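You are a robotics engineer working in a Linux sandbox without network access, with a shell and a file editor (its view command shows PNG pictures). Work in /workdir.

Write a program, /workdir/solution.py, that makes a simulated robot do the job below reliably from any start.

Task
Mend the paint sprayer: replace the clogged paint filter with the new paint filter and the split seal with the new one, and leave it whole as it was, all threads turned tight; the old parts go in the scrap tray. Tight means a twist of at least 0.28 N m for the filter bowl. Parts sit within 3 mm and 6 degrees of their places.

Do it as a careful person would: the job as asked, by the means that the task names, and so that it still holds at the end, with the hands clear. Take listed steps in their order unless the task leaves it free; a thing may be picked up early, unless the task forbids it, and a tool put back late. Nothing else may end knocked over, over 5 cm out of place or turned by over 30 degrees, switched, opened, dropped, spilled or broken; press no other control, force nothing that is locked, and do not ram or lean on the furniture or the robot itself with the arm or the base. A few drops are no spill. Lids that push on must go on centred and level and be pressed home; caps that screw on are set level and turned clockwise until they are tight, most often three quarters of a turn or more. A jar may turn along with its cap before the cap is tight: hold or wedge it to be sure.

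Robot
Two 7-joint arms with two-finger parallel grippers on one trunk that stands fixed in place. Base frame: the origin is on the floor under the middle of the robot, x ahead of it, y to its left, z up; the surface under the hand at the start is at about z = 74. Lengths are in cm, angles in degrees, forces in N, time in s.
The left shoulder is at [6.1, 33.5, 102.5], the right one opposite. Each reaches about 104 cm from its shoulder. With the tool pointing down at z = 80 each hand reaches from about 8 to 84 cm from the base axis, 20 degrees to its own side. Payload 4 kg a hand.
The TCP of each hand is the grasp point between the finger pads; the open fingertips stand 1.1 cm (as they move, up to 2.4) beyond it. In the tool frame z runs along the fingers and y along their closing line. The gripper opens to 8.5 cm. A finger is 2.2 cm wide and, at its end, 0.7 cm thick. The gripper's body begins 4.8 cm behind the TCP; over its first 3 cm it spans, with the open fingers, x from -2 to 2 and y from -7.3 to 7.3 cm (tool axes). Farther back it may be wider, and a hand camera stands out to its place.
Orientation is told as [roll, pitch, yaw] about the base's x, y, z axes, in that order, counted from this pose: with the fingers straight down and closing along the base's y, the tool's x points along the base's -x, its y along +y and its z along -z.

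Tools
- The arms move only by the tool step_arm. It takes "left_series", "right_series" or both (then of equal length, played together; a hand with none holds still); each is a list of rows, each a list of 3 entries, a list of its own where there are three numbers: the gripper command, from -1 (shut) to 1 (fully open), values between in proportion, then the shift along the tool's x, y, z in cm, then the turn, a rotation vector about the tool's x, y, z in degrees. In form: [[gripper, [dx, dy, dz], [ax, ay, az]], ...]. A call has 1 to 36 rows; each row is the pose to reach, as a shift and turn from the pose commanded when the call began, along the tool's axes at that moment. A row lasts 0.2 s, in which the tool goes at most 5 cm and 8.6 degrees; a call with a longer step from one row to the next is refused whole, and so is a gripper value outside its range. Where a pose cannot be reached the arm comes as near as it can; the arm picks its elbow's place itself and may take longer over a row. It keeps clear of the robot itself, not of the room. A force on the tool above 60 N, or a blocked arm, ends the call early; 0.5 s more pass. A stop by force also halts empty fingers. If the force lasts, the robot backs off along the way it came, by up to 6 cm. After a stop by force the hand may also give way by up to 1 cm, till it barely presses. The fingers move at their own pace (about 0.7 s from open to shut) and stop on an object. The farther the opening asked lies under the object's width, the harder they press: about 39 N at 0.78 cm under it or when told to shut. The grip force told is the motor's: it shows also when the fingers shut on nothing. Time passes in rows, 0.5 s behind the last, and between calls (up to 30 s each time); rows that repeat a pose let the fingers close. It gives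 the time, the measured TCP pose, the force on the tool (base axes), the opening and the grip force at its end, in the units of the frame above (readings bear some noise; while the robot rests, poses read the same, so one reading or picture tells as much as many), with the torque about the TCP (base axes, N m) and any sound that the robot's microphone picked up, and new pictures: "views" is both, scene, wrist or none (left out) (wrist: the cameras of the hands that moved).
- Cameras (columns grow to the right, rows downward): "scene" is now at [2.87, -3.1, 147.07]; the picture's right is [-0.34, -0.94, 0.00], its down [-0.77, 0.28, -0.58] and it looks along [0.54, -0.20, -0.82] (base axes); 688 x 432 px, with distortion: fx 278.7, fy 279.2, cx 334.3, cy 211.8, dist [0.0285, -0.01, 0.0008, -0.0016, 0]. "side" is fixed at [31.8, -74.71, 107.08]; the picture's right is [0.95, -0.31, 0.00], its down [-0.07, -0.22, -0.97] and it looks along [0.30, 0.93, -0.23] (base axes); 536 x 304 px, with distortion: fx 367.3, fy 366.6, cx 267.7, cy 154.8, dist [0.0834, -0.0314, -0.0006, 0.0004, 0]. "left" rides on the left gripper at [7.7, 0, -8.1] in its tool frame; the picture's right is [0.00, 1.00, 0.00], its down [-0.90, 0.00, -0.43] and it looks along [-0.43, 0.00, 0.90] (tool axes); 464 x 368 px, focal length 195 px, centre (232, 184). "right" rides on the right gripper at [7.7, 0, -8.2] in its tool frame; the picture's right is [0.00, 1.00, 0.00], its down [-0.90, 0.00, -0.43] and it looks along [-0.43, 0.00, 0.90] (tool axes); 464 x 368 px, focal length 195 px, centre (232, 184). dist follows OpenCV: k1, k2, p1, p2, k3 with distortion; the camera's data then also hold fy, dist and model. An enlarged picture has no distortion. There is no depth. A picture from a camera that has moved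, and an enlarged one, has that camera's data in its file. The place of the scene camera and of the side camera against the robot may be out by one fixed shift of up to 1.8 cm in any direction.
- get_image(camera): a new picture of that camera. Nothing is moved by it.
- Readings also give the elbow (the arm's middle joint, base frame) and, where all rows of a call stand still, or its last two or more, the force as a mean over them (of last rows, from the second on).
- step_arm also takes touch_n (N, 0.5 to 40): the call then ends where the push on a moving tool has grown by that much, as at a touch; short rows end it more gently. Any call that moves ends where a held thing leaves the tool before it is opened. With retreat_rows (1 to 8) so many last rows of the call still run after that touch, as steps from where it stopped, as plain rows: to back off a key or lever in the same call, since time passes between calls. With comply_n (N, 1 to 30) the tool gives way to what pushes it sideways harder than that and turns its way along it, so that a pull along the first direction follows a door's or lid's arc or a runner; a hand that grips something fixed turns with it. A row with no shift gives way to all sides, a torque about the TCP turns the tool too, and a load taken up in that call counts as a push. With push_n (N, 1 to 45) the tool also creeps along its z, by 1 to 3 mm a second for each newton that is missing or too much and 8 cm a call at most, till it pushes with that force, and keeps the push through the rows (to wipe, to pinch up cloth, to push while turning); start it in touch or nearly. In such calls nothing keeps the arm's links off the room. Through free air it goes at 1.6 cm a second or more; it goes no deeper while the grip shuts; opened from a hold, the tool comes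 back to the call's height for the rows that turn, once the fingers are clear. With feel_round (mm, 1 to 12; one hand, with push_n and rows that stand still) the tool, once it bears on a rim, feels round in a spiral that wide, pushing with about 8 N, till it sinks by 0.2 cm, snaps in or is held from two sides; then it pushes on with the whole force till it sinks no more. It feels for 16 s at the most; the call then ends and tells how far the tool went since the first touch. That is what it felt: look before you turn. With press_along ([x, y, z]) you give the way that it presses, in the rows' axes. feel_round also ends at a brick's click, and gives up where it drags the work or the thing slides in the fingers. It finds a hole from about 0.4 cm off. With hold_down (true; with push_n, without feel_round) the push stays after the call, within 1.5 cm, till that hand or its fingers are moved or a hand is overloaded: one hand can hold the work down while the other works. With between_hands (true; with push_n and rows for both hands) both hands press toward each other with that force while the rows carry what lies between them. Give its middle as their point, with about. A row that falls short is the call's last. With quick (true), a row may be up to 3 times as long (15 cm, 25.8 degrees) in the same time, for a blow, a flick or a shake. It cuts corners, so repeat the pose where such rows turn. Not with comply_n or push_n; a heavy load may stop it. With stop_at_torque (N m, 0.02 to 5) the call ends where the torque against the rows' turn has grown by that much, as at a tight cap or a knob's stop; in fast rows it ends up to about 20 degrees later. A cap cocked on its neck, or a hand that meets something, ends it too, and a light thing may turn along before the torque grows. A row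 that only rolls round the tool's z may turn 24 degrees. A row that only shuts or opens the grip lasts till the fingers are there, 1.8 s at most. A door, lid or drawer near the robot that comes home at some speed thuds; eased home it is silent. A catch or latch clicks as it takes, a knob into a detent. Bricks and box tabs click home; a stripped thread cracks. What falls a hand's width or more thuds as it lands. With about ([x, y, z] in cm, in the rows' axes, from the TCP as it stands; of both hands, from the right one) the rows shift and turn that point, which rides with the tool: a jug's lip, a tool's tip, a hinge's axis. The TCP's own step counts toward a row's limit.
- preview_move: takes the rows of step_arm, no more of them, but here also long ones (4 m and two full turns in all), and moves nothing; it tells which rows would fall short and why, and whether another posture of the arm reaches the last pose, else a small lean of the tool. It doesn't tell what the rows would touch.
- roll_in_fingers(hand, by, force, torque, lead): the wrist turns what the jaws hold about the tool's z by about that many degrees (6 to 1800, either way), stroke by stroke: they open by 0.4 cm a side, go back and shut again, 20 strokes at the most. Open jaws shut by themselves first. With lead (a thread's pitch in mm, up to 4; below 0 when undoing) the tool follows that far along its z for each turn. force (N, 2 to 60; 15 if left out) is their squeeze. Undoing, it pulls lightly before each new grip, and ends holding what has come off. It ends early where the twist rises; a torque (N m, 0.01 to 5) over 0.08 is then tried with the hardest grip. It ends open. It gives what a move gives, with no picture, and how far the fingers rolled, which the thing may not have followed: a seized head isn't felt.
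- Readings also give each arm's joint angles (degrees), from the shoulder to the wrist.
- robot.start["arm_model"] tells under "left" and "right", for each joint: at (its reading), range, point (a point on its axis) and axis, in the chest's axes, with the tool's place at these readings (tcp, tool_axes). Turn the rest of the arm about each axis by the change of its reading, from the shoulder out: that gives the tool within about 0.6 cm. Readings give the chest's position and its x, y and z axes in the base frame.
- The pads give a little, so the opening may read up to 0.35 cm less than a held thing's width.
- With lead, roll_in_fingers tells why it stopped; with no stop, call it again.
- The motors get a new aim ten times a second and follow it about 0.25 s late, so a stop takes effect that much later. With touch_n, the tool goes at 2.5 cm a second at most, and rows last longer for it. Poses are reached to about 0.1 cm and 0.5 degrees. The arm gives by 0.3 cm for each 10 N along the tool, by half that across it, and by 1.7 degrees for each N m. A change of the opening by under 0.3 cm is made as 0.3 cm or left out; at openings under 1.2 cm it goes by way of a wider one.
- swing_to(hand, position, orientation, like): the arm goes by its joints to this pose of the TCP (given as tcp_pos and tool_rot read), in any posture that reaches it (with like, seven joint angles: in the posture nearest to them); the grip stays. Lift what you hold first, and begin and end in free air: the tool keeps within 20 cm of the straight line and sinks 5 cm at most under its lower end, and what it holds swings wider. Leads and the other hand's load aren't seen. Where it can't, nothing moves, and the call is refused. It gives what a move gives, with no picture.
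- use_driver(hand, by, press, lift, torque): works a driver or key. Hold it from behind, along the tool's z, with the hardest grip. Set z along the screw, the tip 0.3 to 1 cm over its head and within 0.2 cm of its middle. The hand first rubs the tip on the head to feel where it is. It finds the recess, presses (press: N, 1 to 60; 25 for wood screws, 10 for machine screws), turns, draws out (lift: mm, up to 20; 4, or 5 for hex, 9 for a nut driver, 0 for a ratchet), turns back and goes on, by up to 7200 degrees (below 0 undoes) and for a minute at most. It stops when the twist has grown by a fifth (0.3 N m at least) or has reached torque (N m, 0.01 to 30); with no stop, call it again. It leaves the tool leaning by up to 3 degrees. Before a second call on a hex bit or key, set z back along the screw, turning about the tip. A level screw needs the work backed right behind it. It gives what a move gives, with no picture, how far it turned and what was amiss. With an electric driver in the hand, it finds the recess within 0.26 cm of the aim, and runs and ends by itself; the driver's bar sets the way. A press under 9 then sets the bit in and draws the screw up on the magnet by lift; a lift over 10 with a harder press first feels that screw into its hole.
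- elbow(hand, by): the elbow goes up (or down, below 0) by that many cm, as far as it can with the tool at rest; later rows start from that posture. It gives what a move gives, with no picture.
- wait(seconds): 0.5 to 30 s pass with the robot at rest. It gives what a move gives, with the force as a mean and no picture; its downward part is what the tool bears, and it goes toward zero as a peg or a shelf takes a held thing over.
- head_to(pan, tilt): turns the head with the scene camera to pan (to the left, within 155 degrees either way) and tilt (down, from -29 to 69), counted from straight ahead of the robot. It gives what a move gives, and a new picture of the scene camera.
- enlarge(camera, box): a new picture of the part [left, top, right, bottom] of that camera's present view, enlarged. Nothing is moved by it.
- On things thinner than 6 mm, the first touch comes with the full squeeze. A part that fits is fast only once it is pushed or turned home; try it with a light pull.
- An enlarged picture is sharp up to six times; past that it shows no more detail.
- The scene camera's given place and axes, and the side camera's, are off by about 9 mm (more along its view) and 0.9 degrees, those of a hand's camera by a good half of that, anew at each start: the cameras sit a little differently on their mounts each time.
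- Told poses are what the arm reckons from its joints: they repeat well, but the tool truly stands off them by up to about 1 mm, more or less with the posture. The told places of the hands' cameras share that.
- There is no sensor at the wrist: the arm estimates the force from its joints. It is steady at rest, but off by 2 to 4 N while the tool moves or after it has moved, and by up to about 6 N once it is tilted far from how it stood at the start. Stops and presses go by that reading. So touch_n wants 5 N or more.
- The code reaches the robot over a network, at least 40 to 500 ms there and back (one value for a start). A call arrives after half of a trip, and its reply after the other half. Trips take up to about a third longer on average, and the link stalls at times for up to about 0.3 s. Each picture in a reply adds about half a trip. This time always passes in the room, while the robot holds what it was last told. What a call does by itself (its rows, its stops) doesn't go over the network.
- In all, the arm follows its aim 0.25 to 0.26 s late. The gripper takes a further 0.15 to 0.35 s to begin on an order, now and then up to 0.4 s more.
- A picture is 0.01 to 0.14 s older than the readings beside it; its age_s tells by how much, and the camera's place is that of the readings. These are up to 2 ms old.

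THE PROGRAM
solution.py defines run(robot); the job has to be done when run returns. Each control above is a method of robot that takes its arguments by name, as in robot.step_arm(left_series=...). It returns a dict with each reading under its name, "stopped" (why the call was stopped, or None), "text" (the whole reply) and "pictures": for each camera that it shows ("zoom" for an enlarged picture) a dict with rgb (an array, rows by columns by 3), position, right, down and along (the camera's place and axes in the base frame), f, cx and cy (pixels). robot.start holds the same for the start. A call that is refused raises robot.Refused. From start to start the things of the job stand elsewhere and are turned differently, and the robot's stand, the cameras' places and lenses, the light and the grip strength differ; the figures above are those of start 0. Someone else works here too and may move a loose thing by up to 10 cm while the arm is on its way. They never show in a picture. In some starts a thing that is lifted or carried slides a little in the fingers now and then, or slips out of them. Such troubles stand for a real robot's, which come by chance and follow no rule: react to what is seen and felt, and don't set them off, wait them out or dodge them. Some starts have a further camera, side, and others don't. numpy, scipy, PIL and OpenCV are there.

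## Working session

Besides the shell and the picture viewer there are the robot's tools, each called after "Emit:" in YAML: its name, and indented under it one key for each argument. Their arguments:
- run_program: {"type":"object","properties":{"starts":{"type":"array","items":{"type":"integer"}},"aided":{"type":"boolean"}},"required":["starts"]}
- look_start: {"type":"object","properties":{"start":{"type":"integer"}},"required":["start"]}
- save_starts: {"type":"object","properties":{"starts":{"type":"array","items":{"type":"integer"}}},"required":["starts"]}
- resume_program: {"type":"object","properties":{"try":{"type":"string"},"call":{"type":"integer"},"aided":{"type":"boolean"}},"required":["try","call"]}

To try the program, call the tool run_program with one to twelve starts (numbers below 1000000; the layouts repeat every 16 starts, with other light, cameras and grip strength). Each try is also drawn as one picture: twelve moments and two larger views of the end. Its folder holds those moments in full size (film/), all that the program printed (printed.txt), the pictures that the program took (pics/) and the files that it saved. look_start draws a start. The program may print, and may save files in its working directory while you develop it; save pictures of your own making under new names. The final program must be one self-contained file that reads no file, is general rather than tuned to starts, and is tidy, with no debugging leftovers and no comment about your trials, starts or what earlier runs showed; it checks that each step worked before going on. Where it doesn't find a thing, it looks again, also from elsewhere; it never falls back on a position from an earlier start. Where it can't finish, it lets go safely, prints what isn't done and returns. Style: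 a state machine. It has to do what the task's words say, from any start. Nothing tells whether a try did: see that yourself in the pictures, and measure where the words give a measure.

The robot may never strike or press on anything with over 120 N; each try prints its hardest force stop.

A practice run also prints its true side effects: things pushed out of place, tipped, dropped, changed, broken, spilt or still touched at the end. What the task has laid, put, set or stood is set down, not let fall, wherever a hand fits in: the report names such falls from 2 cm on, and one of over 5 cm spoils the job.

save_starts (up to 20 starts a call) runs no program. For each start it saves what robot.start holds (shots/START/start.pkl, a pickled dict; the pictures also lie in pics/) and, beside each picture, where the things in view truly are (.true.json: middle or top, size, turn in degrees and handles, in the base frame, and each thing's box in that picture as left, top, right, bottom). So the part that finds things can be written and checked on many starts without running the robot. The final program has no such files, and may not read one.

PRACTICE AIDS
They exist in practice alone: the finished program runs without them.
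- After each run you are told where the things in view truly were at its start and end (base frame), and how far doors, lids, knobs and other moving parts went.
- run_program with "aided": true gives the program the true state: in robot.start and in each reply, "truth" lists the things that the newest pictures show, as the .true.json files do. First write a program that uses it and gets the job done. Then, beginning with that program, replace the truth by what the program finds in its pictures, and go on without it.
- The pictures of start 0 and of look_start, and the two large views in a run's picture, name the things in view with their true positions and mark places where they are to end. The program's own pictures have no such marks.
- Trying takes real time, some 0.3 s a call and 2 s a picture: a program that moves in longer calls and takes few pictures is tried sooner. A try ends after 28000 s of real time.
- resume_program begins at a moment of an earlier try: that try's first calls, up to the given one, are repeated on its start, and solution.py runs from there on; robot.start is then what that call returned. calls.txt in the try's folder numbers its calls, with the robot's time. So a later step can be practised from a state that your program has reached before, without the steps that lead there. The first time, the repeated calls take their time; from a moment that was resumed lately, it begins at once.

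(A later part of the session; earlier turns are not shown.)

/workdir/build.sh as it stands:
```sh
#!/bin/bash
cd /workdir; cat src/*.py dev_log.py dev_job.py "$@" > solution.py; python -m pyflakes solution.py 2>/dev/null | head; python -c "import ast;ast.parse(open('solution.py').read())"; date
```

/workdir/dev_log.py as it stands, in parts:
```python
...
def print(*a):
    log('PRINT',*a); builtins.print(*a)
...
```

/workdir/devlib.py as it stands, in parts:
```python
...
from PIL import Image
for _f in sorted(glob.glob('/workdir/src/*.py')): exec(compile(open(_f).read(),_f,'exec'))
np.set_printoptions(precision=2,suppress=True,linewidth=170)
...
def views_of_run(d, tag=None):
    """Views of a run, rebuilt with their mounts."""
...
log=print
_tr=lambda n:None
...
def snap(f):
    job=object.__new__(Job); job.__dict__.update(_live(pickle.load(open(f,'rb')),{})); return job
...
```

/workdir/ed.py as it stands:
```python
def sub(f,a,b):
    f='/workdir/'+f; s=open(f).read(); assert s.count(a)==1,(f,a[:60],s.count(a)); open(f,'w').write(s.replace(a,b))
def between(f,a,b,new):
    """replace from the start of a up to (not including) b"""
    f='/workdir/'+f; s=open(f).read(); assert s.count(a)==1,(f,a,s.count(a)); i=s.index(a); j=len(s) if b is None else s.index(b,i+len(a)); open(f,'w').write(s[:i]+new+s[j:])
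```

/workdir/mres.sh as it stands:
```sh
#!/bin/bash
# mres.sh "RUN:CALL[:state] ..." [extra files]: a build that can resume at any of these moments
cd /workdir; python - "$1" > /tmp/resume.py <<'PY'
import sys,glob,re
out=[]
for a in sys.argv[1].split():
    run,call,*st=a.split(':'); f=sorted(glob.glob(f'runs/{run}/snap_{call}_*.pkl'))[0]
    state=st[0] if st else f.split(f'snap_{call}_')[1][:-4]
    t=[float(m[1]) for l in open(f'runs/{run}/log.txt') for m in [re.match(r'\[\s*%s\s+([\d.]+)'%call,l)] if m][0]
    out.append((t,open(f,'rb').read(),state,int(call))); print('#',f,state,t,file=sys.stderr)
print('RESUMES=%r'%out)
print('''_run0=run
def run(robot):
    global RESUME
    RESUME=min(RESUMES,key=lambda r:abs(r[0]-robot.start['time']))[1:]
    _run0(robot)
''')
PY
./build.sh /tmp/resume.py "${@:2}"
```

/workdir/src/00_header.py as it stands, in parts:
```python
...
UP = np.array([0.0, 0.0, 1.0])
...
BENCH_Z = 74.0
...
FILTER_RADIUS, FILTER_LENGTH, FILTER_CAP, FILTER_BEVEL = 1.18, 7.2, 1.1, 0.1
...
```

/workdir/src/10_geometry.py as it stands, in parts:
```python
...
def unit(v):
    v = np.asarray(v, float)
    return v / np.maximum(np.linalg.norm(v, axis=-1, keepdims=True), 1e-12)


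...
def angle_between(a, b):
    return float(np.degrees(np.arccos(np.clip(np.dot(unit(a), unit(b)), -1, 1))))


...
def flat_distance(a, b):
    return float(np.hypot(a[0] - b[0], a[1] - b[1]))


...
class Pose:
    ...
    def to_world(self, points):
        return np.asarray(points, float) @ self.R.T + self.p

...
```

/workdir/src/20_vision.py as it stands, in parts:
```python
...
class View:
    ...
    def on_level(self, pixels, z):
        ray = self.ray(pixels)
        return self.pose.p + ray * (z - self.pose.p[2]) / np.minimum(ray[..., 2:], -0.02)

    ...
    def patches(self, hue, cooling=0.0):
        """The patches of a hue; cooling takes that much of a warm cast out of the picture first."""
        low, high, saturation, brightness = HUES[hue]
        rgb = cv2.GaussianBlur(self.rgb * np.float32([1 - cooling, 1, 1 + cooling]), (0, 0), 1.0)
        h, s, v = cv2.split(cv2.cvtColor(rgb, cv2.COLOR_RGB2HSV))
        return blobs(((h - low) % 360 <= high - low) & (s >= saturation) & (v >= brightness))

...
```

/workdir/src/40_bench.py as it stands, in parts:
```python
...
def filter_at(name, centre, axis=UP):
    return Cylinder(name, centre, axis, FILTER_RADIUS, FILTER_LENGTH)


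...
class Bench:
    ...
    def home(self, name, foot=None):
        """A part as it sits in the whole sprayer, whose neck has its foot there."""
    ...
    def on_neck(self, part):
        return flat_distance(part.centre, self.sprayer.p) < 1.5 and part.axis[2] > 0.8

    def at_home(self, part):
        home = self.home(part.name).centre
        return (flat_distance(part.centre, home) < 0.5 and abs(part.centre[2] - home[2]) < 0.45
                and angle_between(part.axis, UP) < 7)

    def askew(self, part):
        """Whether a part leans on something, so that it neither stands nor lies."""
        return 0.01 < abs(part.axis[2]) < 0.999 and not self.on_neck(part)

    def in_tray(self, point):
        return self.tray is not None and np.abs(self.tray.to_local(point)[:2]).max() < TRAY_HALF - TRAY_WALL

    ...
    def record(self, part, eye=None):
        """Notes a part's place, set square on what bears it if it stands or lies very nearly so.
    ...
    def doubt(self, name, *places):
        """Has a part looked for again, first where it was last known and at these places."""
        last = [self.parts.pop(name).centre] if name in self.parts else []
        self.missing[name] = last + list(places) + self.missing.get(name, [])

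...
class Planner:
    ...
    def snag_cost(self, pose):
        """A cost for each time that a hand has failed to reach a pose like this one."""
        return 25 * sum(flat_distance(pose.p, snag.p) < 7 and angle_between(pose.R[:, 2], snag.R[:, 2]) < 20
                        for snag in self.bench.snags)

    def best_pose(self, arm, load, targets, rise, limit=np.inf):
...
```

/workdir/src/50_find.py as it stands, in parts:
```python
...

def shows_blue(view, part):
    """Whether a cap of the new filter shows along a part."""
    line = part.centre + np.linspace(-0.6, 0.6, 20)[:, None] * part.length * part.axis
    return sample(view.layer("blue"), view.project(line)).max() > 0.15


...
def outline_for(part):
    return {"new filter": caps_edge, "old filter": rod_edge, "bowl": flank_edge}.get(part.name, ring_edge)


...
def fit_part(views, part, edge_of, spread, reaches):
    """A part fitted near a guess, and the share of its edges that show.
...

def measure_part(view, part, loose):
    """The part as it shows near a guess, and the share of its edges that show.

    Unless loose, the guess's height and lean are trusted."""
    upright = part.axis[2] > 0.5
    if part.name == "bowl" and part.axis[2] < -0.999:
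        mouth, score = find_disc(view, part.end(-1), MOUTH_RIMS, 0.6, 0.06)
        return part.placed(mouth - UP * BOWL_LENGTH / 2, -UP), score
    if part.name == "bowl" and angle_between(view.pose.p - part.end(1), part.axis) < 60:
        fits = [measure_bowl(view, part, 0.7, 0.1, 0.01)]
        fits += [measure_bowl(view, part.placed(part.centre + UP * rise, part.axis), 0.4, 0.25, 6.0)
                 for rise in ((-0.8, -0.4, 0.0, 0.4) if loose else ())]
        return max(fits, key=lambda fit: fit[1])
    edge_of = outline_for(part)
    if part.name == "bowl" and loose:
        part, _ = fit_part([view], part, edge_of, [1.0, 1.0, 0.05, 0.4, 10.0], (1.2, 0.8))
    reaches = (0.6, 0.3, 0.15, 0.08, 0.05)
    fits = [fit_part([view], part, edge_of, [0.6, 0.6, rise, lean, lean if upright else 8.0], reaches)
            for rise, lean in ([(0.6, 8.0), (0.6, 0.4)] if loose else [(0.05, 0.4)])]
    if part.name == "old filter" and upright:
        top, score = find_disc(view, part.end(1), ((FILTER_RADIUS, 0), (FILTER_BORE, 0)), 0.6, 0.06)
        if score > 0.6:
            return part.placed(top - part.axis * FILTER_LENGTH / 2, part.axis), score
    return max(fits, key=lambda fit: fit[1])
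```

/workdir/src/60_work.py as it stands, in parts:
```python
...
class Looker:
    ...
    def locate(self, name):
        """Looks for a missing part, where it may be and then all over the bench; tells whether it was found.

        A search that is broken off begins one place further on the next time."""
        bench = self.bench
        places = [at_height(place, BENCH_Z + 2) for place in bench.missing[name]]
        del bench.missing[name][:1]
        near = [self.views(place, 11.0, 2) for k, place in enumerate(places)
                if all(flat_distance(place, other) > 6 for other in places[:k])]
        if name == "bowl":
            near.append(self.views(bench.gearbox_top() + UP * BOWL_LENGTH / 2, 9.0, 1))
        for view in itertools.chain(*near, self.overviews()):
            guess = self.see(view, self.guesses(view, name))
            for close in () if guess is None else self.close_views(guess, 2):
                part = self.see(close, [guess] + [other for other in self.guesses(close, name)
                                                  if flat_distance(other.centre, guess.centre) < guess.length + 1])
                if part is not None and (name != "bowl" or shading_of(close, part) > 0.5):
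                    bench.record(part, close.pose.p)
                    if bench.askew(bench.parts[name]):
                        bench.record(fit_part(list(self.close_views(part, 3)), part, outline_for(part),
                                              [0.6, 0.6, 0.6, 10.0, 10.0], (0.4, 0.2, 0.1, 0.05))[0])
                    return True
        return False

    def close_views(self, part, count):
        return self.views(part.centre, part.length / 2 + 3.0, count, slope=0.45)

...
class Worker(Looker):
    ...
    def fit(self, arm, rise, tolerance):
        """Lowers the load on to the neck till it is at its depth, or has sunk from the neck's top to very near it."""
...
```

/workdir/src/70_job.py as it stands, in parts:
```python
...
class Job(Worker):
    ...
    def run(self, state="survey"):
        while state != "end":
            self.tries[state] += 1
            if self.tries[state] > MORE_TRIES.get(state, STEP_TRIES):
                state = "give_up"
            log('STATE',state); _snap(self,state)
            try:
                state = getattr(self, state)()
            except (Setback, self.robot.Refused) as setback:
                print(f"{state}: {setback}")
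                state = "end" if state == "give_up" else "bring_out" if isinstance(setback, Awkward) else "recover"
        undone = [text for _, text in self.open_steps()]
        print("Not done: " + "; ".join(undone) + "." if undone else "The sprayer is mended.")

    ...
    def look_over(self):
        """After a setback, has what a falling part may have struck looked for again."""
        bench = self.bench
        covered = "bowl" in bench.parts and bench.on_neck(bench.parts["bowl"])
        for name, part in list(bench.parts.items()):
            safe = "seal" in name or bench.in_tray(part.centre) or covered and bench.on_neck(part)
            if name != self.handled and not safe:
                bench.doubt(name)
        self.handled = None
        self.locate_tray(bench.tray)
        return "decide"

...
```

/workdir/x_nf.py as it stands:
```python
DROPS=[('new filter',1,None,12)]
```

View /tmp/m.png

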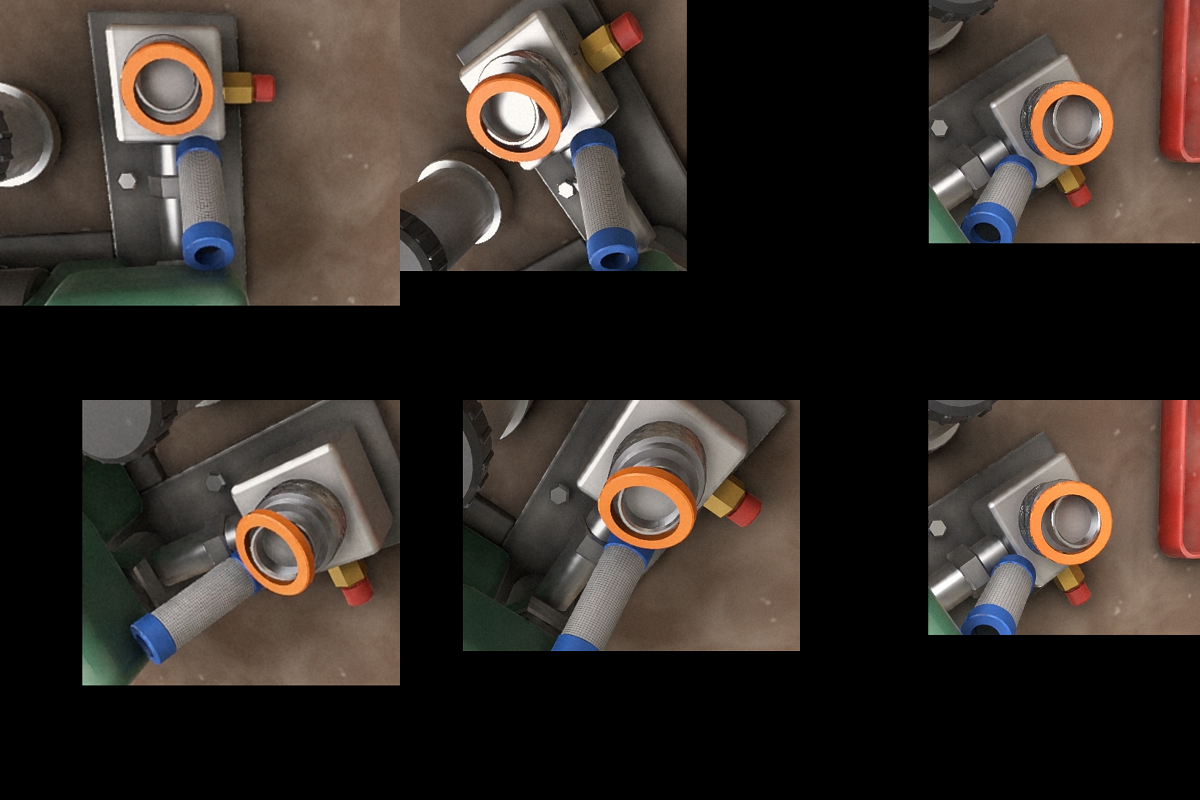

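```bash
cd /workdir && cat > /tmp/e.py <<'E'
import sys; sys.path.insert(0,'/workdir')
from ed import *
sub('src/50_find.py','''def shows_blue(view, part):
''','''def spot_leaning_filter(views):
    """Guesses for the new filter at any lean, the best first, from where the lines of sight to its caps cross."""
    sights = [[(view.pose.p, unit(view.on_level(patch.mean(0), BENCH_Z) - view.pose.p))
               for patch in view.patches("blue")[:2]] for view in views]
    caps = []
    for one, other in itertools.combinations(sights, 2):
        for (a, u), (b, v) in itertools.product(one, other):
            s, t = np.linalg.lstsq(np.column_stack([u, -v]), b - a, rcond=None)[0]
            if np.linalg.norm(a + s * u - b - t * v) < 0.6:
                caps.append(a + s * u)
    pairs = [(abs(np.linalg.norm(high - low) - (FILTER_LENGTH - FILTER_CAP)), low, high)
             for low, high in itertools.permutations(caps, 2) if high[2] > low[2]]
    return [filter_at("new filter", (low + high) / 2, high - low)
            for miss, low, high in sorted(pairs, key=lambda pair: pair[0])[:8] if miss < 0.8]


def shows_blue(view, part):
''')
sub('src/60_work.py','''                        bench.record(fit_part(list(self.close_views(part, 3)), part, outline_for(part),
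                                              [0.6, 0.6, 0.6, 10.0, 10.0], (0.4, 0.2, 0.1, 0.05))[0])
                    return True
        return False
''','''                        bench.record(fit_askew(list(self.close_views(part, 3)), part)[0])
                    return True
        return name == "new filter" and self.locate_leaning_filter()

    def locate_leaning_filter(self):
        """Looks whether the new filter leans on the sprayer; tells whether it was found."""
        views = list(self.views(self.bench.sprayer.to_world([2.0, 5.0, 5.0]), 11.0, 4, slope=0.3))
        part, share = max((fit_askew(views, guess) for guess in spot_leaning_filter(views)),
                          key=lambda fit: fit[1], default=(None, 0))
        if part is not None: log('leaning',part.centre,part.axis,round(share,2),'truth',_tr('new filter'))
        if share > 0.5:
            self.bench.record(part)
        return share > 0.5
''')
sub('src/50_find.py','''def measure_part(view, part, loose):
''','''def fit_askew(views, part):
    """The same for a part whose height and lean only several views can tell."""
    return fit_part(views, part, outline_for(part), [0.6, 0.6, 0.6, 10.0, 10.0], (0.4, 0.2, 0.1, 0.05))


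def measure_part(view, part, loose):
''')
sub('src/40_bench.py','''        """A cost for each time that a hand has failed to reach a pose like this one."""
        return 25 * sum(flat_distance(pose.p, snag.p) < 7 and angle_between(pose.R[:, 2], snag.R[:, 2]) < 20
                        for snag in self.bench.snags)
''','''        """A cost for each time that a hand has failed to reach a pose like this one; more if it rolled alike."""
        return sum(75 if angle_between(pose.R[:, 0], snag.R[:, 0]) < 30 else 25 for snag in self.bench.snags
                   if flat_distance(pose.p, snag.p) < 7 and angle_between(pose.R[:, 2], snag.R[:, 2]) < 20)
''')
sub('src/70_job.py','''            except (Setback, self.robot.Refused) as setback:
                print(f"{state}: {setback}")
                state = "end" if state == "give_up" else "bring_out" if isinstance(setback, Awkward) else "recover"
''','''            except Awkward as setback:
                print(f"{state}: {setback}")
                self.tries[state] -= state != "bring_out"
                state = "bring_out"
            except (Setback, self.robot.Refused) as setback:
                print(f"{state}: {setback}")
                state = "end" if state == "give_up" else "recover"
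''')
sub('src/70_job.py','''        covered = "bowl" in bench.parts and bench.on_neck(bench.parts["bowl"])
        for name, part in list(bench.parts.items()):
            safe = "seal" in name or bench.in_tray(part.centre) or covered and bench.on_neck(part)
            if name != self.handled and not safe:
                bench.doubt(name)
''','''        on_neck = [name for name, part in bench.parts.items() if bench.on_neck(part)]
        for name, part in list(bench.parts.items()):
            safe = "seal" in name or bench.in_tray(part.centre) or name in on_neck and "bowl" in on_neck
            if name != self.handled and (not safe or on_neck == [name] == ["new seal"]):
                bench.doubt(name)
''')
E
python /tmp/e.py; cat > t66.py <<'E'
from devlib import *
V=[v for v in views_of_run('runs/077_start919') if 'locate' in v.r['tag'] and 170<v.r['n']<200]
for S in ([0,1,2,3],[0,1,3,4],[1,3],[0,1]):
    vs=[V[i] for i in S]; G=spot_leaning_filter(vs); t0=time.time()
    print(S,len(G))
    for g in G[:8]:
        p,s=fit_askew(vs,g); print('  ',g.centre,g.axis,'->',p.centre,p.axis,round(s,2))
    print(time.time()-t0)
j=snap('runs/077_start919/snap_173_find_part.pkl')
for v in V:
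    p,s=measure_part(v,j.bench.home('new seal'),True); print(v.r['n'],p.centre,round(angle_between(p.axis,UP)),round(s,2),j.bench.at_home(p),v.truth['new seal']['centre'],v.truth['new seal']['tilt'])
E
python t66.py; ls runs/077_start919/*.pkl runs/077_start914/*.pkl | sed 's/.*077_//' | tr '\n' ' '
```

```text
[0, 1, 2, 3] 8
   [57.98 30.3  81.87] [-0.13  0.7   0.7 ] -> [57.66 30.51 81.24] [-0.02  0.59  0.8 ] 0.53
   [57.98 30.32 81.75] [-0.14  0.72  0.68] -> [57.83 30.42 81.36] [-0.08  0.63  0.78] 0.44
   [58.14 30.21 81.89] [-0.08  0.68  0.73] -> [57.65 30.51 81.24] [-0.02  0.6   0.8 ] 0.55
   [57.96 30.33 81.69] [-0.15  0.73  0.66] -> [57.83 30.42 81.36] [-0.08  0.63  0.78] 0.44
   [57.97 30.34 81.67] [-0.14  0.74  0.66] -> [57.81 30.42 81.35] [-0.07  0.62  0.78] 0.44
   [57.98 30.34 81.67] [-0.14  0.74  0.66] -> [57.81 30.42 81.35] [-0.07  0.62  0.78] 0.44
   [57.62 30.17 80.78] [-0.01  0.63  0.77] -> [57.6  30.51 81.22] [-0.   0.6  0.8] 0.79
   [57.62 30.17 80.78] [-0.01  0.63  0.77] -> [57.6  30.51 81.22] [-0.   0.6  0.8] 0.79
3.6452369689941406
[0, 1, 3, 4] 8
   [57.62 30.37 80.61] [0.09 0.71 0.7 ] -> [57.59 30.55 81.11] [0.  0.6 0.8] 0.81
   [58.51 30.42 85.84] [ 0.3  -0.61  0.73] -> [58.44 30.4  85.63] [ 0.27 -0.66  0.7 ] 0.14
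   [58.5  30.43 85.78] [ 0.3  -0.61  0.74] -> [58.45 30.4  85.63] [ 0.28 -0.65  0.7 ] 0.19
   [58.51 30.44 85.76] [ 0.29 -0.61  0.74] -> [58.44 30.4  85.65] [ 0.27 -0.65  0.71] 0.13
   [57.44 30.4  80.41] [0.04 0.75 0.66] -> [57.59 30.55 81.1 ] [0.  0.6 0.8] 0.81
   [57.65 30.12 81.73] [-0.02  0.76  0.65] -> [57.59 30.54 81.12] [0.  0.6 0.8] 0.8
   [57.46 30.27 80.96] [0.04 0.64 0.77] -> [57.59 30.55 81.11] [0.  0.6 0.8] 0.81
   [57.45 30.26 80.98] [0.04 0.63 0.77] -> [57.59 30.55 81.11] [0.  0.6 0.8] 0.81
3.6203701496124268
[1, 3] 0
1.7404556274414062e-05
[0, 1] 0
2.002716064453125e-05
175 [58.87 25.38 81.26] 6 1.0 True [59.0, 25.5, 81.6] 25
177 [58.86 25.51 81.67] 27 0.86 False [59.0, 25.5, 81.6] 25
179 [58.98 25.56 82.06] 15 1.0 False [59.0, 25.5, 81.6] 25
181 [58.87 25.33 81.08] 14 0.4 False [59.0, 25.5, 81.6] 25
185 [58.87 25.44 81.62] 24 0.99 False [59.0, 25.5, 81.6] 25
187 [58.98 25.58 81.99] 15 1.0 False [59.0, 25.5, 81.6] 25
191 [58.91 25.54 81.36] 21 0.53 False [59.0, 25.5, 81.6] 25
193 [58.98 25.58 82.07] 15 0.97 False [59.0, 25.5, 81.6] 25
start914/snap_109_scrap_seal.pkl start914/snap_139_fit_seal.pkl start914/snap_167_fit_filter.pkl start914/snap_184_recover.pkl start914/snap_188_find_part.pkl start914/snap_192_look_over.pkl start914/snap_195_find_part.pkl start914/snap_199_fit_filter.pkl start914/snap_209_recover.pkl start914/snap_212_find_part.pkl start914/snap_216_look_over.pkl start914/snap_219_find_part.pkl start914/snap_223_fit_filter.pkl start914/snap_232_recover.pkl start914/snap_235_find_part.pkl start914/snap_239_look_over.pkl start914/snap_242_find_part.pkl start914/snap_246_fit_filter.pkl start914/snap_256_recover.pkl start914/snap_259_find_part.pkl start914/snap_263_look_over.pkl start914/snap_266_find_part.pkl start914/snap_270_bring_out.pkl start914/snap_270_fit_filter.pkl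 start914/snap_301_give_up.pkl start914/snap_32_chart.pkl start914/snap_47_find_part.pkl start914/snap_52_take_off_bowl.pkl start914/snap_6_calibrate.pkl start914/snap_82_scrap_filter.pkl start919/snap_102_scrap_seal.pkl start919/snap_124_fit_seal.pkl start919/snap_152_fit_filter.pkl start919/snap_169_recover.pkl start919/snap_173_find_part.pkl start919/snap_203_look_over.pkl start919/snap_205_find_part.pkl start919/snap_209_give_up.pkl start919/snap_33_chart.pkl start919/snap_48_find_part.pkl start919/snap_52_take_off_bowl.pkl start919/snap_7_calibrate.pkl start919/snap_81_scrap_filter.pkl 
```

```bash
cd /workdir && cat > /tmp/e.py <<'E'
import sys; sys.path.insert(0,'/workdir')
from ed import *
sub('src/40_bench.py','''< 0.999 and not self.on_neck(part)
''','''< 0.999 and (part.name == "new seal" or not self.on_neck(part))
''')
E
python /tmp/e.py; grep -n askew src/*.py; ./mres.sh "077_start919:173 077_start914:199"
```

```text
src/40_bench.py:52:    def askew(self, part):
src/50_find.py:306:def fit_askew(views, part):
src/60_work.py:118:                    if bench.askew(bench.parts[name]):
src/60_work.py:119:                        bench.record(fit_askew(list(self.close_views(part, 3)), part)[0])
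src/60_work.py:126:        part, share = max((fit_askew(views, guess) for guess in spot_leaning_filter(views)),
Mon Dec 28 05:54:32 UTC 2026# runs/077_start919/snap_173_find_part.pkl find_part 475.0
# runs/077_start914/snap_199_fit_filter.pkl fit_filter 482.1
```

Emit:
resume_program:
  try: "077_start919"
  call: 173
  aided: true

```text
start 919: the program ran to its end; ended at 916 s after 152 calls; force stops 0; side effects: none; picture: runs/078_start919/film.png
truly, at the start (base frame, cm): new seal middle [66.5, 12.5, 76.6], turned -180.0 degrees; new paint filter middle [56.6, 32.3, 78.4], turned -32.0 degrees; filter bowl middle [59.0, 25.0, 84.6], turned -90.0 degrees; scrap tray top [53.7, 9.0, 74.4], turned -122.0 degrees; scrap tray middle [53.7, 9.0, 75.5], turned -122.0 degrees; tub of joint compound middle [52.0, -37.0, 93.5], turned -76.0 degrees; countertop sample middle [55.0, 59.5, 74.9], turned 3.0 degrees
truly, at the end (base frame, cm): new seal middle [59.0, 25.0, 81.0], turned 141.0 degrees; new paint filter middle [59.0, 25.0, 84.4], turned -98.0 degrees; filter bowl middle [59.0, 25.0, 84.6], turned -145.0 degrees; clogged paint filter middle [54.1, 6.7, 75.6], turned -32.0 degrees; split seal middle [51.1, 10.6, 74.6], turned 0.0 degrees; scrap tray top [53.7, 9.0, 74.4], turned -122.0 degrees; tub of joint compound middle [52.0, -37.0, 93.5], turned -76.0 degrees; cup of water middle [51.0, -57.0, 93.5], turned -86.0 degrees; compound mixer paddle middle [75.8, -42.0, 126.9], turned to -0.0 degrees (shut 0.0, open 360.0); countertop sample middle [55.0, 59.5, 74.9], turned 3.0 degrees
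truly, parts that move: brown mailer right inner wall turns from 90 (shut) to 0 (open) degrees: 0 at the start, 0 to 0 on the way, 0 at the end; brown mailer right wall top turns from 90 (shut) to 0 (open) degrees: 0 at the start, 0 to 0 on the way, 0 at the end; brown mailer right outer wall turns from 90 (shut) to 0 (open) degrees: 0 at the start, 0 to 0 on the way, 0 at the end; brown mailer right back ear turns from 90 (shut) to 0 (open) degrees: 0 at the start, 0 to 0 on the way, 0 at the end; brown mailer right front ear turns from 90 (shut) to 0 (open) degrees: -0 at the start, -0 to -0 on the way, -0 at the end; brown mailer right lid wing turns from 90 (shut) to 0 (open) degrees: 0 at the start, 0 to 0 on the way, 0 at the end; compound mixer paddle turns from 0 (shut) to 360 (open) degrees: -0 at the start, -0 to -0 on the way, -0 at the end
The sprayer is mended.
```

Emit:
resume_program:
  try: "077_start914"
  call: 199
  aided: true

```text
start 914: the program ran to its end; ended at 1033 s after 186 calls; force stops 0; side effects: none; picture: runs/079_start914/film.png
truly, at the start (base frame, cm): new seal middle [66.5, -2.5, 76.6], turned 180.0 degrees; new paint filter middle [75.7, -11.0, 77.6], turned -57.0 degrees; filter bowl middle [59.0, 10.0, 84.6], turned -90.0 degrees; scrap tray top [71.1, 11.4, 74.4], turned 90.0 degrees; countertop sample middle [55.0, 44.5, 74.9], turned 3.0 degrees; scrap tray middle [71.1, 11.4, 75.5], turned 90.0 degrees
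truly, at the end (base frame, cm): 
truly, parts that move: compound mixer paddle turns from 0 (shut) to 360 (open) degrees: -0 at the start, -0 to -0 on the way, -0 at the end; brown mailer right front ear turns from 90 (shut) to 0 (open) degrees: -0 at the start, -0 to -0 on the way, -0 at the end; brown mailer right inner wall turns from 90 (shut) to 0 (open) degrees: 0 at the start, 0 to 0 on the way, 0 at the end; brown mailer right wall top turns from 90 (shut) to 0 (open) degrees: 0 at the start, 0 to 0 on the way, 0 at the end; brown mailer right outer wall turns from 90 (shut) to 0 (open) degrees: 0 at the start, 0 to 0 on the way, 0 at the end; brown mailer right back ear turns from 90 (shut) to 0 (open) degrees: 0 at the start, 0 to 0 on the way, 0 at the end; brown mailer right lid wing turns from 90 (shut) to 0 (open) degrees: 0 at the start, 0 to 0 on the way, 0 at the end
fit_filter: the hand met something on its way to the new filter
fit_filter: the right hand was stopped on its way: stopped in row 12 (right hand): the force on the tool changed by as much as was asked; the commanded pose now lies on the row's line, as far along as the tool got
fit_filter: no hand fits round the new filter
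fit_filter: the new filter is not in the fingers
The sprayer is mended.
```

```bash
cd /workdir && cut -c1-250 runs/079_start914/log.txt | grep -v "STATE decide\|see old\|see bowl\|LOCATED\|STATE find_part\|STATE look_over\|places" | head -60; echo; cut -c1-220 runs/078_start919/log.txt | grep -v "STATE decide\|see old\|see bowl\|places" | tail -42 | head -30
```

```text
[199    0.0   0.6] STATE fit_filter
[199    0.0   0.7] GRIP new filter right slant -45 centre [1.63 0.   3.72] at [ 67.62 -16.93  76.66] lean [ 42. -17.] hd -112 posture [  20.1   37.4 -126.7   62.7] risk 28.3 part [ 69.04 -13.43  75.18] truth ([69.0, -13.4, 75.2], 90)
[201  486.0   0.7] feeling 8 [ 67.62 -16.93  81.16]
[204  498.5   0.9] see new filter [ 68.96 -13.37  75.27] [-0.38 -0.92 -0.  ] 0.7 1 truth ([69.0, -13.4, 75.2], 90)
[209  504.4   0.9] PRINT fit_filter: the hand met something on its way to the new filter
[209  504.4   0.9] STATE recover
[214  515.8   2.0] see new filter [ 68.98 -13.39  75.68] [ 0.38  0.93 -0.02] 0.91 3 truth ([69.0, -13.4, 75.2], 90)
[216  519.9   3.5] see new filter [ 68.89 -13.24  75.6 ] [ 0.38  0.92 -0.01] 0.96 4 truth ([69.0, -13.4, 75.2], 90)
[221  531.7   5.1] see new seal [59.14 10.01 80.96] [-0.  0.  1.] 1.0 1 truth ([59.1, 10.0, 81.0], 0)
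[223  534.5   6.0] see new seal [59.22 10.17 81.3 ] [-0.01 -0.01  1.  ] 1.0 2 truth ([59.1, 10.0, 81.0], 0)
[227  544.5  20.1] STATE fit_filter
[227  544.5  20.2] GRIP new filter right slant 45 centre [-1.63  0.    3.72] at [ 67.56 -16.93  76.66] lean [ 42. -17.] hd 68 posture [20.3 37.1 52.9 63.3] risk 39.4 part [ 69.   -13.44  75.18] truth ([69.0, -13.4, 75.2], 90)
[229  558.8  20.2] feeling 13 [ 67.56 -16.93  81.16]
[231  572.0  20.2] PRINT fit_filter: the right hand was stopped on its way: stopped in row 12 (right hand): the force on the tool changed by as much as was asked; the commanded pose now lies on the row's line, as far along as the tool got
[231  572.0  20.2] STATE recover
[237  587.3  21.2] see new filter [ 69.02 -13.42  75.66] [ 0.38  0.92 -0.02] 0.91 3 truth ([69.0, -13.4, 75.2], 90)
[239  591.3  22.5] see new filter [ 68.9  -13.22  75.61] [ 0.38  0.92 -0.01] 0.98 4 truth ([69.0, -13.4, 75.2], 90)
[244  603.0  24.0] see new seal [59.15 10.   80.96] [ 0.   -0.01  1.  ] 1.0 1 truth ([59.1, 10.0, 81.0], 0)
[246  605.7  24.8] see new seal [59.22 10.14 81.32] [-0.01 -0.01  1.  ] 1.0 2 truth ([59.1, 10.0, 81.0], 0)
[250  615.3  37.7] STATE fit_filter
[250  615.3  37.9] PRINT fit_filter: no hand fits round the new filter
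[250  615.3  37.9] STATE bring_out
[260  643.2  59.7] GRIP new filter right slant 75 centre [0.   0.   2.19] at [ 69.23 -12.9   77.29] lean [-14.   6.] hd -112 posture [  1.7  90.9 -41.3  20.3] risk 1.7 part [ 69.02 -13.42  75.18] truth ([69.0, -13.4, 75.2], 90)
[264  672.3  59.9] see new filter [ 68.93 -13.33  75.27] [ 0.38  0.93 -0.01] 0.98 1 truth ([69.0, -13.4, 75.2], 90)
[274  688.5  60.1] HOVER new filter [ 78.69 -12.03  75.18] [-0.87  0.5   0.  ] lean [ -7. -13.] hd -30 posture [   3.5   65.5 -119.9   24.1] risk 1.9 open 2.31
[275  688.5  60.5] see new filter [ 78.74 -12.13  79.62] [-0.86  0.5  -0.01] 0.98 1 truth ([78.7, -12.1, 79.6], 90)
[282  699.7  60.5] LOWER gap 0.04 F [ 0.5 -0.3  1.5] open 2.31
[285  703.0  60.8] see new filter [ 78.59 -11.98  75.24] [-0.87  0.5  -0.01] 0.98 1 truth ([78.7, -11.9, 75.2], 90)
[285  703.0  60.8] STATE fit_filter
[285  703.0  60.8] GRIP new filter right slant -45 centre [1.63 0.   3.72] at [ 75.36 -10.13  76.66] lean [-22. -39.] hd 150 posture [ 12.8  50.7 115.8  75.1] risk 10.4 part [ 78.64 -12.01  75.18] truth ([78.7, -11.9, 75.2], 90)
[289  714.4  60.9] POSTURE right [ 75.39 -10.12  81.11] [61.6, 75.8, 67.3, 71.6, -37.1, 35.8, -45.5] [ 13.  52. 112.  72.]
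[290  714.4  61.0] see new filter [ 78.71 -11.84  75.27] [-0.87  0.5   0.  ] 0.72 1 truth ([78.7, -11.9, 75.2], 90)
[300  728.0  61.1] step_arm {'views': 'none'} -> ['stopped in row 1 (right hand): the held thing left the tool; the commanded pose is now the measured one']
[300  728.0  61.1] PRINT fit_filter: the new filter is not in the fingers
[300  728.0  61.1] STATE recover
[306  741.7  62.1] see new filter [ 77.91 -11.55  75.57] [ 0.88 -0.47  0.  ] 1.0 3 truth ([77.9, -11.6, 75.2], 90)
[308  745.0  63.4] see new filter [ 77.75 -11.58  75.63] [ 0.88 -0.47 -0.  ] 1.0 4 truth ([77.9, -11.6, 75.2], 90)
[313  756.1  65.0] see new seal [59.12 10.01 80.98] [ 0. -0.  1.] 1.0 1 truth ([59.1, 10.0, 81.0], 0)
[315  758.9  65.8] see new seal [59.24 10.15 81.36] [-0.02 -0.01  1.  ] 1.0 2 truth ([59.1, 10.0, 81.0], 0)
[319  768.6  77.9] STATE fit_filter
[319  768.6  78.0] GRIP new filter right slant -45 centre [1.63 0.   3.72] at [74.66 -9.8  76.66] lean [-21. -40.] hd 152 posture [ 13.7  49.4 117.3  77. ] risk 15.0 part [ 77.99 -11.58  75.18] truth ([77.9, -11.6, 75.2], 90)
[322  786.5  78.1] POSTURE right [74.7  -9.75 81.26] [64.4, 79.5, 75.8, 73.8, -51.9, 39.4, -34.6] [ 14.  51. 112.  73.]
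[323  786.5  78.2] see new filter [ 78.01 -11.47  75.28] [-0.88  0.48  0.  ] 0.67 1 truth ([77.9, -11.6, 75.2], 90)
[333  802.6  78.3] HOVER new filter [59.11  9.98 84.4 ] [ 0. -0.  1.] lean [43. 12.] hd 105 posture [10.6 62.2 75.5 40. ] risk 0.0 open 2.36
[335  803.5  78.6] see new filter [59.25  9.83 88.93] [ 0.04 -0.    1.  ] 0.98 1 truth ([59.0, 9.9, 88.8], 179)
[335  803.5  78.7] sight new filter [ 1.62 -0.09  3.5 ] [-0.69 -0.03 -0.72] neck [59.11 10.02 74.  ] 0.67
[345  816.7  78.7] LOWER gap 0.9 F [-0.7 -1.1  2.2] open 2.31
[345  816.7  78.7] fit gap new filter 0.9 foot [59.11 10.02 74.  ] nudge 0 0
[346  819.9  78.7] step_arm {'views': 'none', 'push_n': 8, 'feel_round': 4, 'press_along': [0.6934018282758128, 0.03519875593155741, 0.719690872614507]} -> ['the right tool went since the first touch: [-0.03, -0.07, -0.71]', 'stopped in row 3 (right 
[346  819.9  78.7] after feel_round 0.19 [-0.01 -0.13  0.19] [-1.7 -0.1  2.1]
[349  823.2  79.0] see new filter [59.25  9.88 84.55] [ 0.01 -0.    1.  ] 0.74 1 truth ([59.0, 10.0, 84.4], 179)
[349  823.2  79.0] STATE put_on_bowl
[349  823.2  79.1] GRIP bowl left slant 0 centre [0.   0.   4.83] at [73.22 35.21 84.23] lean [0. 0.] hd 90 posture [ 4.9 76.5 87.1 10.3] risk 5.4 part [73.22 35.21 79.4 ] truth ([73.1, 35.2, 79.4], 0)
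[365  853.2  79.4] HOVER bowl [59.11  9.98 85.4 ] [0. 0. 1.] lean [0. 0.] hd 60 posture [12.3 68.7 89.2 10.4] risk 0.0 open 4.88
[367  854.4  80.6] sight bowl [0.   0.04 4.9 ] [-0.  0. -1.] neck [59.12  9.95 74.  ] 1.0
[375  867.6  80.6] LOWER gap 1.27 F [ 0.5 -0.8 -2. ] open 4.88
[375  867.6  80.6] fit gap bowl 1.27 foot [59.12  9.95 74.  ] nudge 0 0
[376  871.3  80.6] step_arm {'views': 'none', 'push_n': 8, 'feel_round': 4, 'press_along': [-0.0017453283658983088, -0.0034906460986589448, 0.9999923845803573]} -> ['the left tool went since the first touch: [-0.1, 0.24, -1.24]', 'stopped in row 3 (l
[376  871.3  80.6] after feel_round -0.02 [-0.05  0.18 -0.02] [-0.8  0.3 -2.2]
[377  936.9  80.6] roll_in_fingers {'hand': 'left', 'by': 1800, 'force': 30, 'lead': 2, 'torque': 0.5} -> ['fingers rolled: 810.0', 'strokes: 6']

[201  537.2  15.3] see new filter [57.96 31.47 78.15] [-0.1   0.07  0.99] 0.61 2 truth ([57.7, 30.5, 81.1], 36)
[203  541.9  16.8] see new filter [56.86 27.72 77.97] [0.01 0.13 0.99] 0.26 4 truth ([57.7, 30.5, 81.1], 36)
[205  546.7  18.3] see new filter [58.94 25.49 84.64] [-0.02 -0.04  1.  ] 0.38 5 truth ([57.7, 30.5, 81.1], 36)
[207  550.9  19.0] see new filter [59.04 25.38 84.5 ] [ 0.09 -0.1   0.99] 0.66 2 truth ([57.7, 30.5, 81.1], 36)
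[209  555.1  20.1] see new filter [59.02 25.23 84.3 ] [ 0.1  -0.11  0.99] 0.23 3 truth ([57.7, 30.5, 81.1], 36)
[211  560.5  21.2] see new filter [56.97 31.74 78.39] [0.01 0.02 1.  ] 0.33 4 truth ([57.7, 30.5, 81.1], 36)
[215  569.9  21.9] see new filter [56.86 30.73 78.07] [-0.  0.  1.] 0.31 1 truth ([57.7, 30.5, 81.1], 36)
[223  584.3  25.0] leaning [57.6  30.51 81.18] [-0.   0.6  0.8] 0.78 truth ([57.7, 30.5, 81.1], 36)
[223  584.3  25.0] STATE look_over
[225  590.2  25.9] STATE find_part
[229  602.3  39.6] STATE find_part
[231  612.2  40.0] see new seal [59.04 25.45 80.86] [0.04 0.32 0.95] 0.72 1 truth ([59.0, 25.5, 81.6], 25)
[233  615.5  41.3] see new seal [58.85 25.48 81.66] [-0.05  0.43  0.9 ] 0.92 2 truth ([59.0, 25.5, 81.6], 25)
[239  628.0  42.3] STATE fit_seal
[239  628.0  42.8] GRIP new seal left slant 0 centre [0.   0.   1.67] at [58.87 26.1  83.17] lean [-24.  -0.] hd 105 posture [19.7 51.4 90.4 18. ] risk 3.0 part [58.87 25.42 81.65] truth ([59.0, 25.5, 81.6], 25)
[242  633.6  42.9] see new seal [58.9  25.4  81.66] [0.   0.41 0.91] 0.94 1 truth ([59.0, 25.5, 81.6], 25)
[254  652.8  43.0] HOVER new seal [58.89 25.04 81.04] [0. 0. 1.] lean [0. 0.] hd 60 posture [ 18.9  52.6 101.   12.6] risk 2.8 open 4.08
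[256  654.2  43.1] see new seal [59.23 25.9  87.04] [-0.02 -0.03  1.  ] 0.89 1 truth ([59.3, 26.0, 87.0], 0)
[256  654.2  43.2] sight new seal [0.11 0.03 1.65] [ 0.02  0.   -1.  ] neck [58.9  24.98 74.  ] 0.77
[266  670.8  43.2] LOWER gap 0.08 F [ 1.1  0.8 -1.4] open 4.08
[266  670.8  43.2] fit gap new seal 0.08 foot [58.9  24.98 74.  ] nudge 0 0
[269  674.5  43.4] see new seal [58.86 24.93 81.18] [-0. -0.  1.] 0.9 1 truth ([59.0, 25.0, 81.0], 0)
[269  674.5  43.4] STATE fit_filter
[269  674.5  43.6] GRIP new filter left slant -45 centre [1.63 0.   3.72] at [57.6  31.59 85.09] lean [8. 0.] hd 90 posture [19.9 56.4 67.2 21.9] risk 3.5 part [57.6  30.51 81.18] truth ([57.7, 30.5, 81.1], 36)
[273  680.4  43.8] see new filter [57.61 30.43 81.22] [0.   0.59 0.8 ] 0.88 1 truth ([57.7, 30.5, 81.1], 36)
[282  696.5  43.8] HOVER new filter [58.89 25.04 84.4 ] [0. 0. 1.] lean [ 32. -32.] hd 45 posture [28.8 58.1 44.7 73. ] risk 0.0 open 2.31
[284  697.7  44.2] see new filter [59.02 25.03 88.79] [0.02 0.04 1.  ] 0.86 1 truth ([59.1, 25.0, 88.9], 1)
[284  697.7  44.2] sight new filter [ 1.66 -0.05  3.85] [-0.74  0.01 -0.68] neck [58.79 24.94 74.  ] 0.6
[291  710.9  44.2] LOWER gap -0.07 F [ 1.6 -0.3  0.6] open 2.31
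[291  710.9  44.2] fit gap new filter -0.07 foot [58.79 24.94 74.  ] nudge 0 0
```

View /workdir/runs/079_start914/film.png

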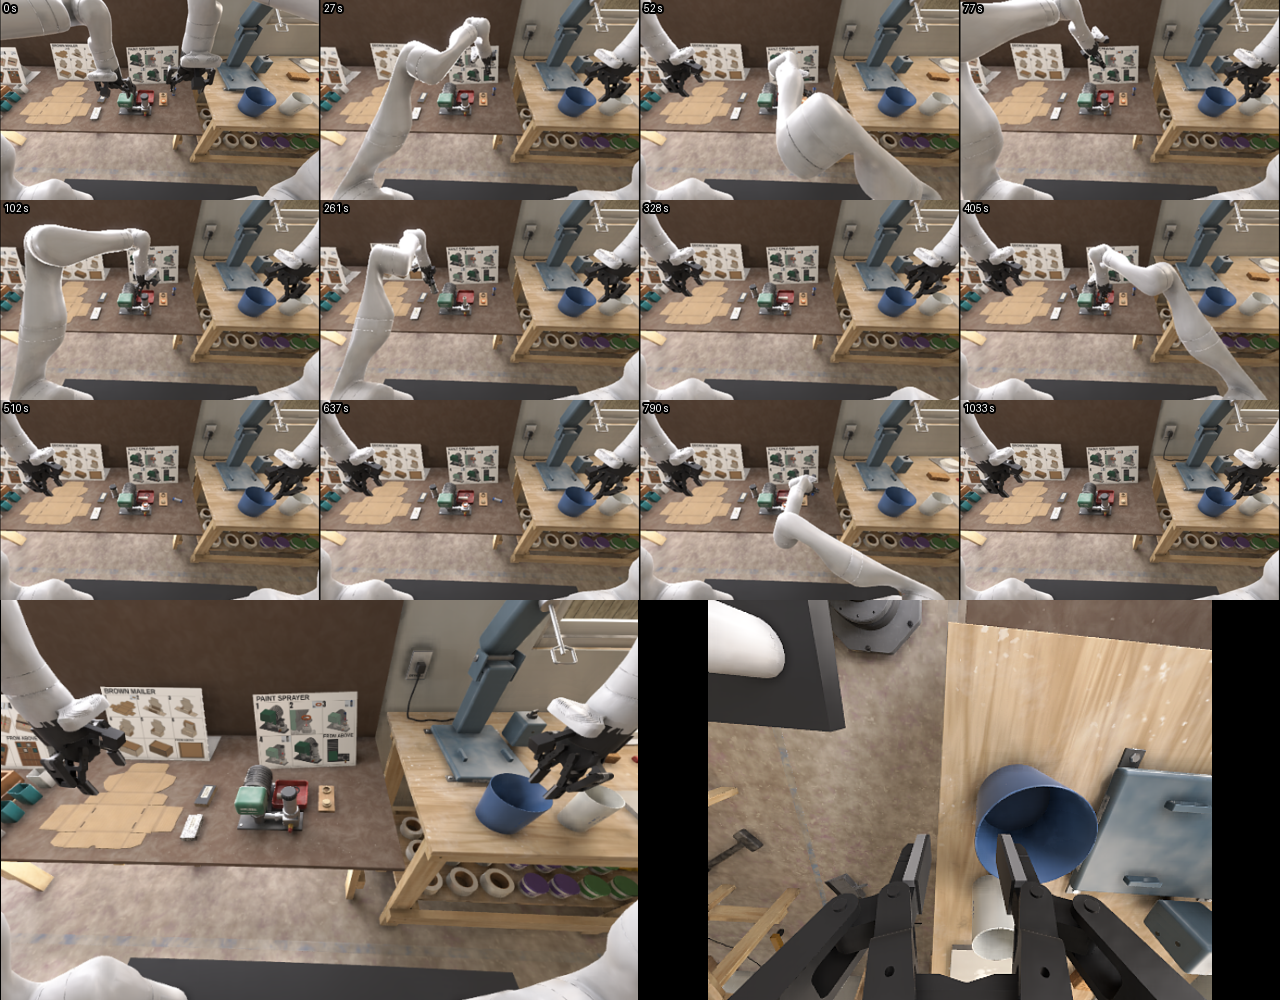

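```bash
cd /workdir && cat > /tmp/e.py <<'E'
import sys; sys.path.insert(0,'/workdir')
from ed import *
between('src/40_bench.py','''        """A cost for each time that a hand has failed''','''
    def best_pose(''','''        """A cost for each time that a hand has failed to reach a pose like this one."""
        return 75 * sum(flat_distance(pose.p, snag.p) < 7 and angle_between(pose.R[:, 2], snag.R[:, 2]) < 20
                        for snag in self.bench.snags)
''')
E
python /tmp/e.py; grep -n "def snag_cost" -A7 src/40_bench.py; python final.py; cp -r src src_bak_079; echo "DROPS=[('new filter',1,0.85,8)]" > x_nf.py && ./build.sh dev_drop.py x_nf.py
```

```text
247:    def snag_cost(self, pose):
248-        """A cost for each time that a hand has failed to reach a pose like this one."""
249-        return 75 * sum(flat_distance(pose.p, snag.p) < 7 and angle_between(pose.R[:, 2], snag.R[:, 2]) < 20
250-                        for snag in self.bench.snags)
251-
252-    def best_pose(self, arm, load, targets, rise, limit=np.inf):
253-        """The (cost, pose, target) that is best for taking or leaving the load at one of the (cost, target)s.
254-
2349 lines
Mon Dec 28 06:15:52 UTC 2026
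```

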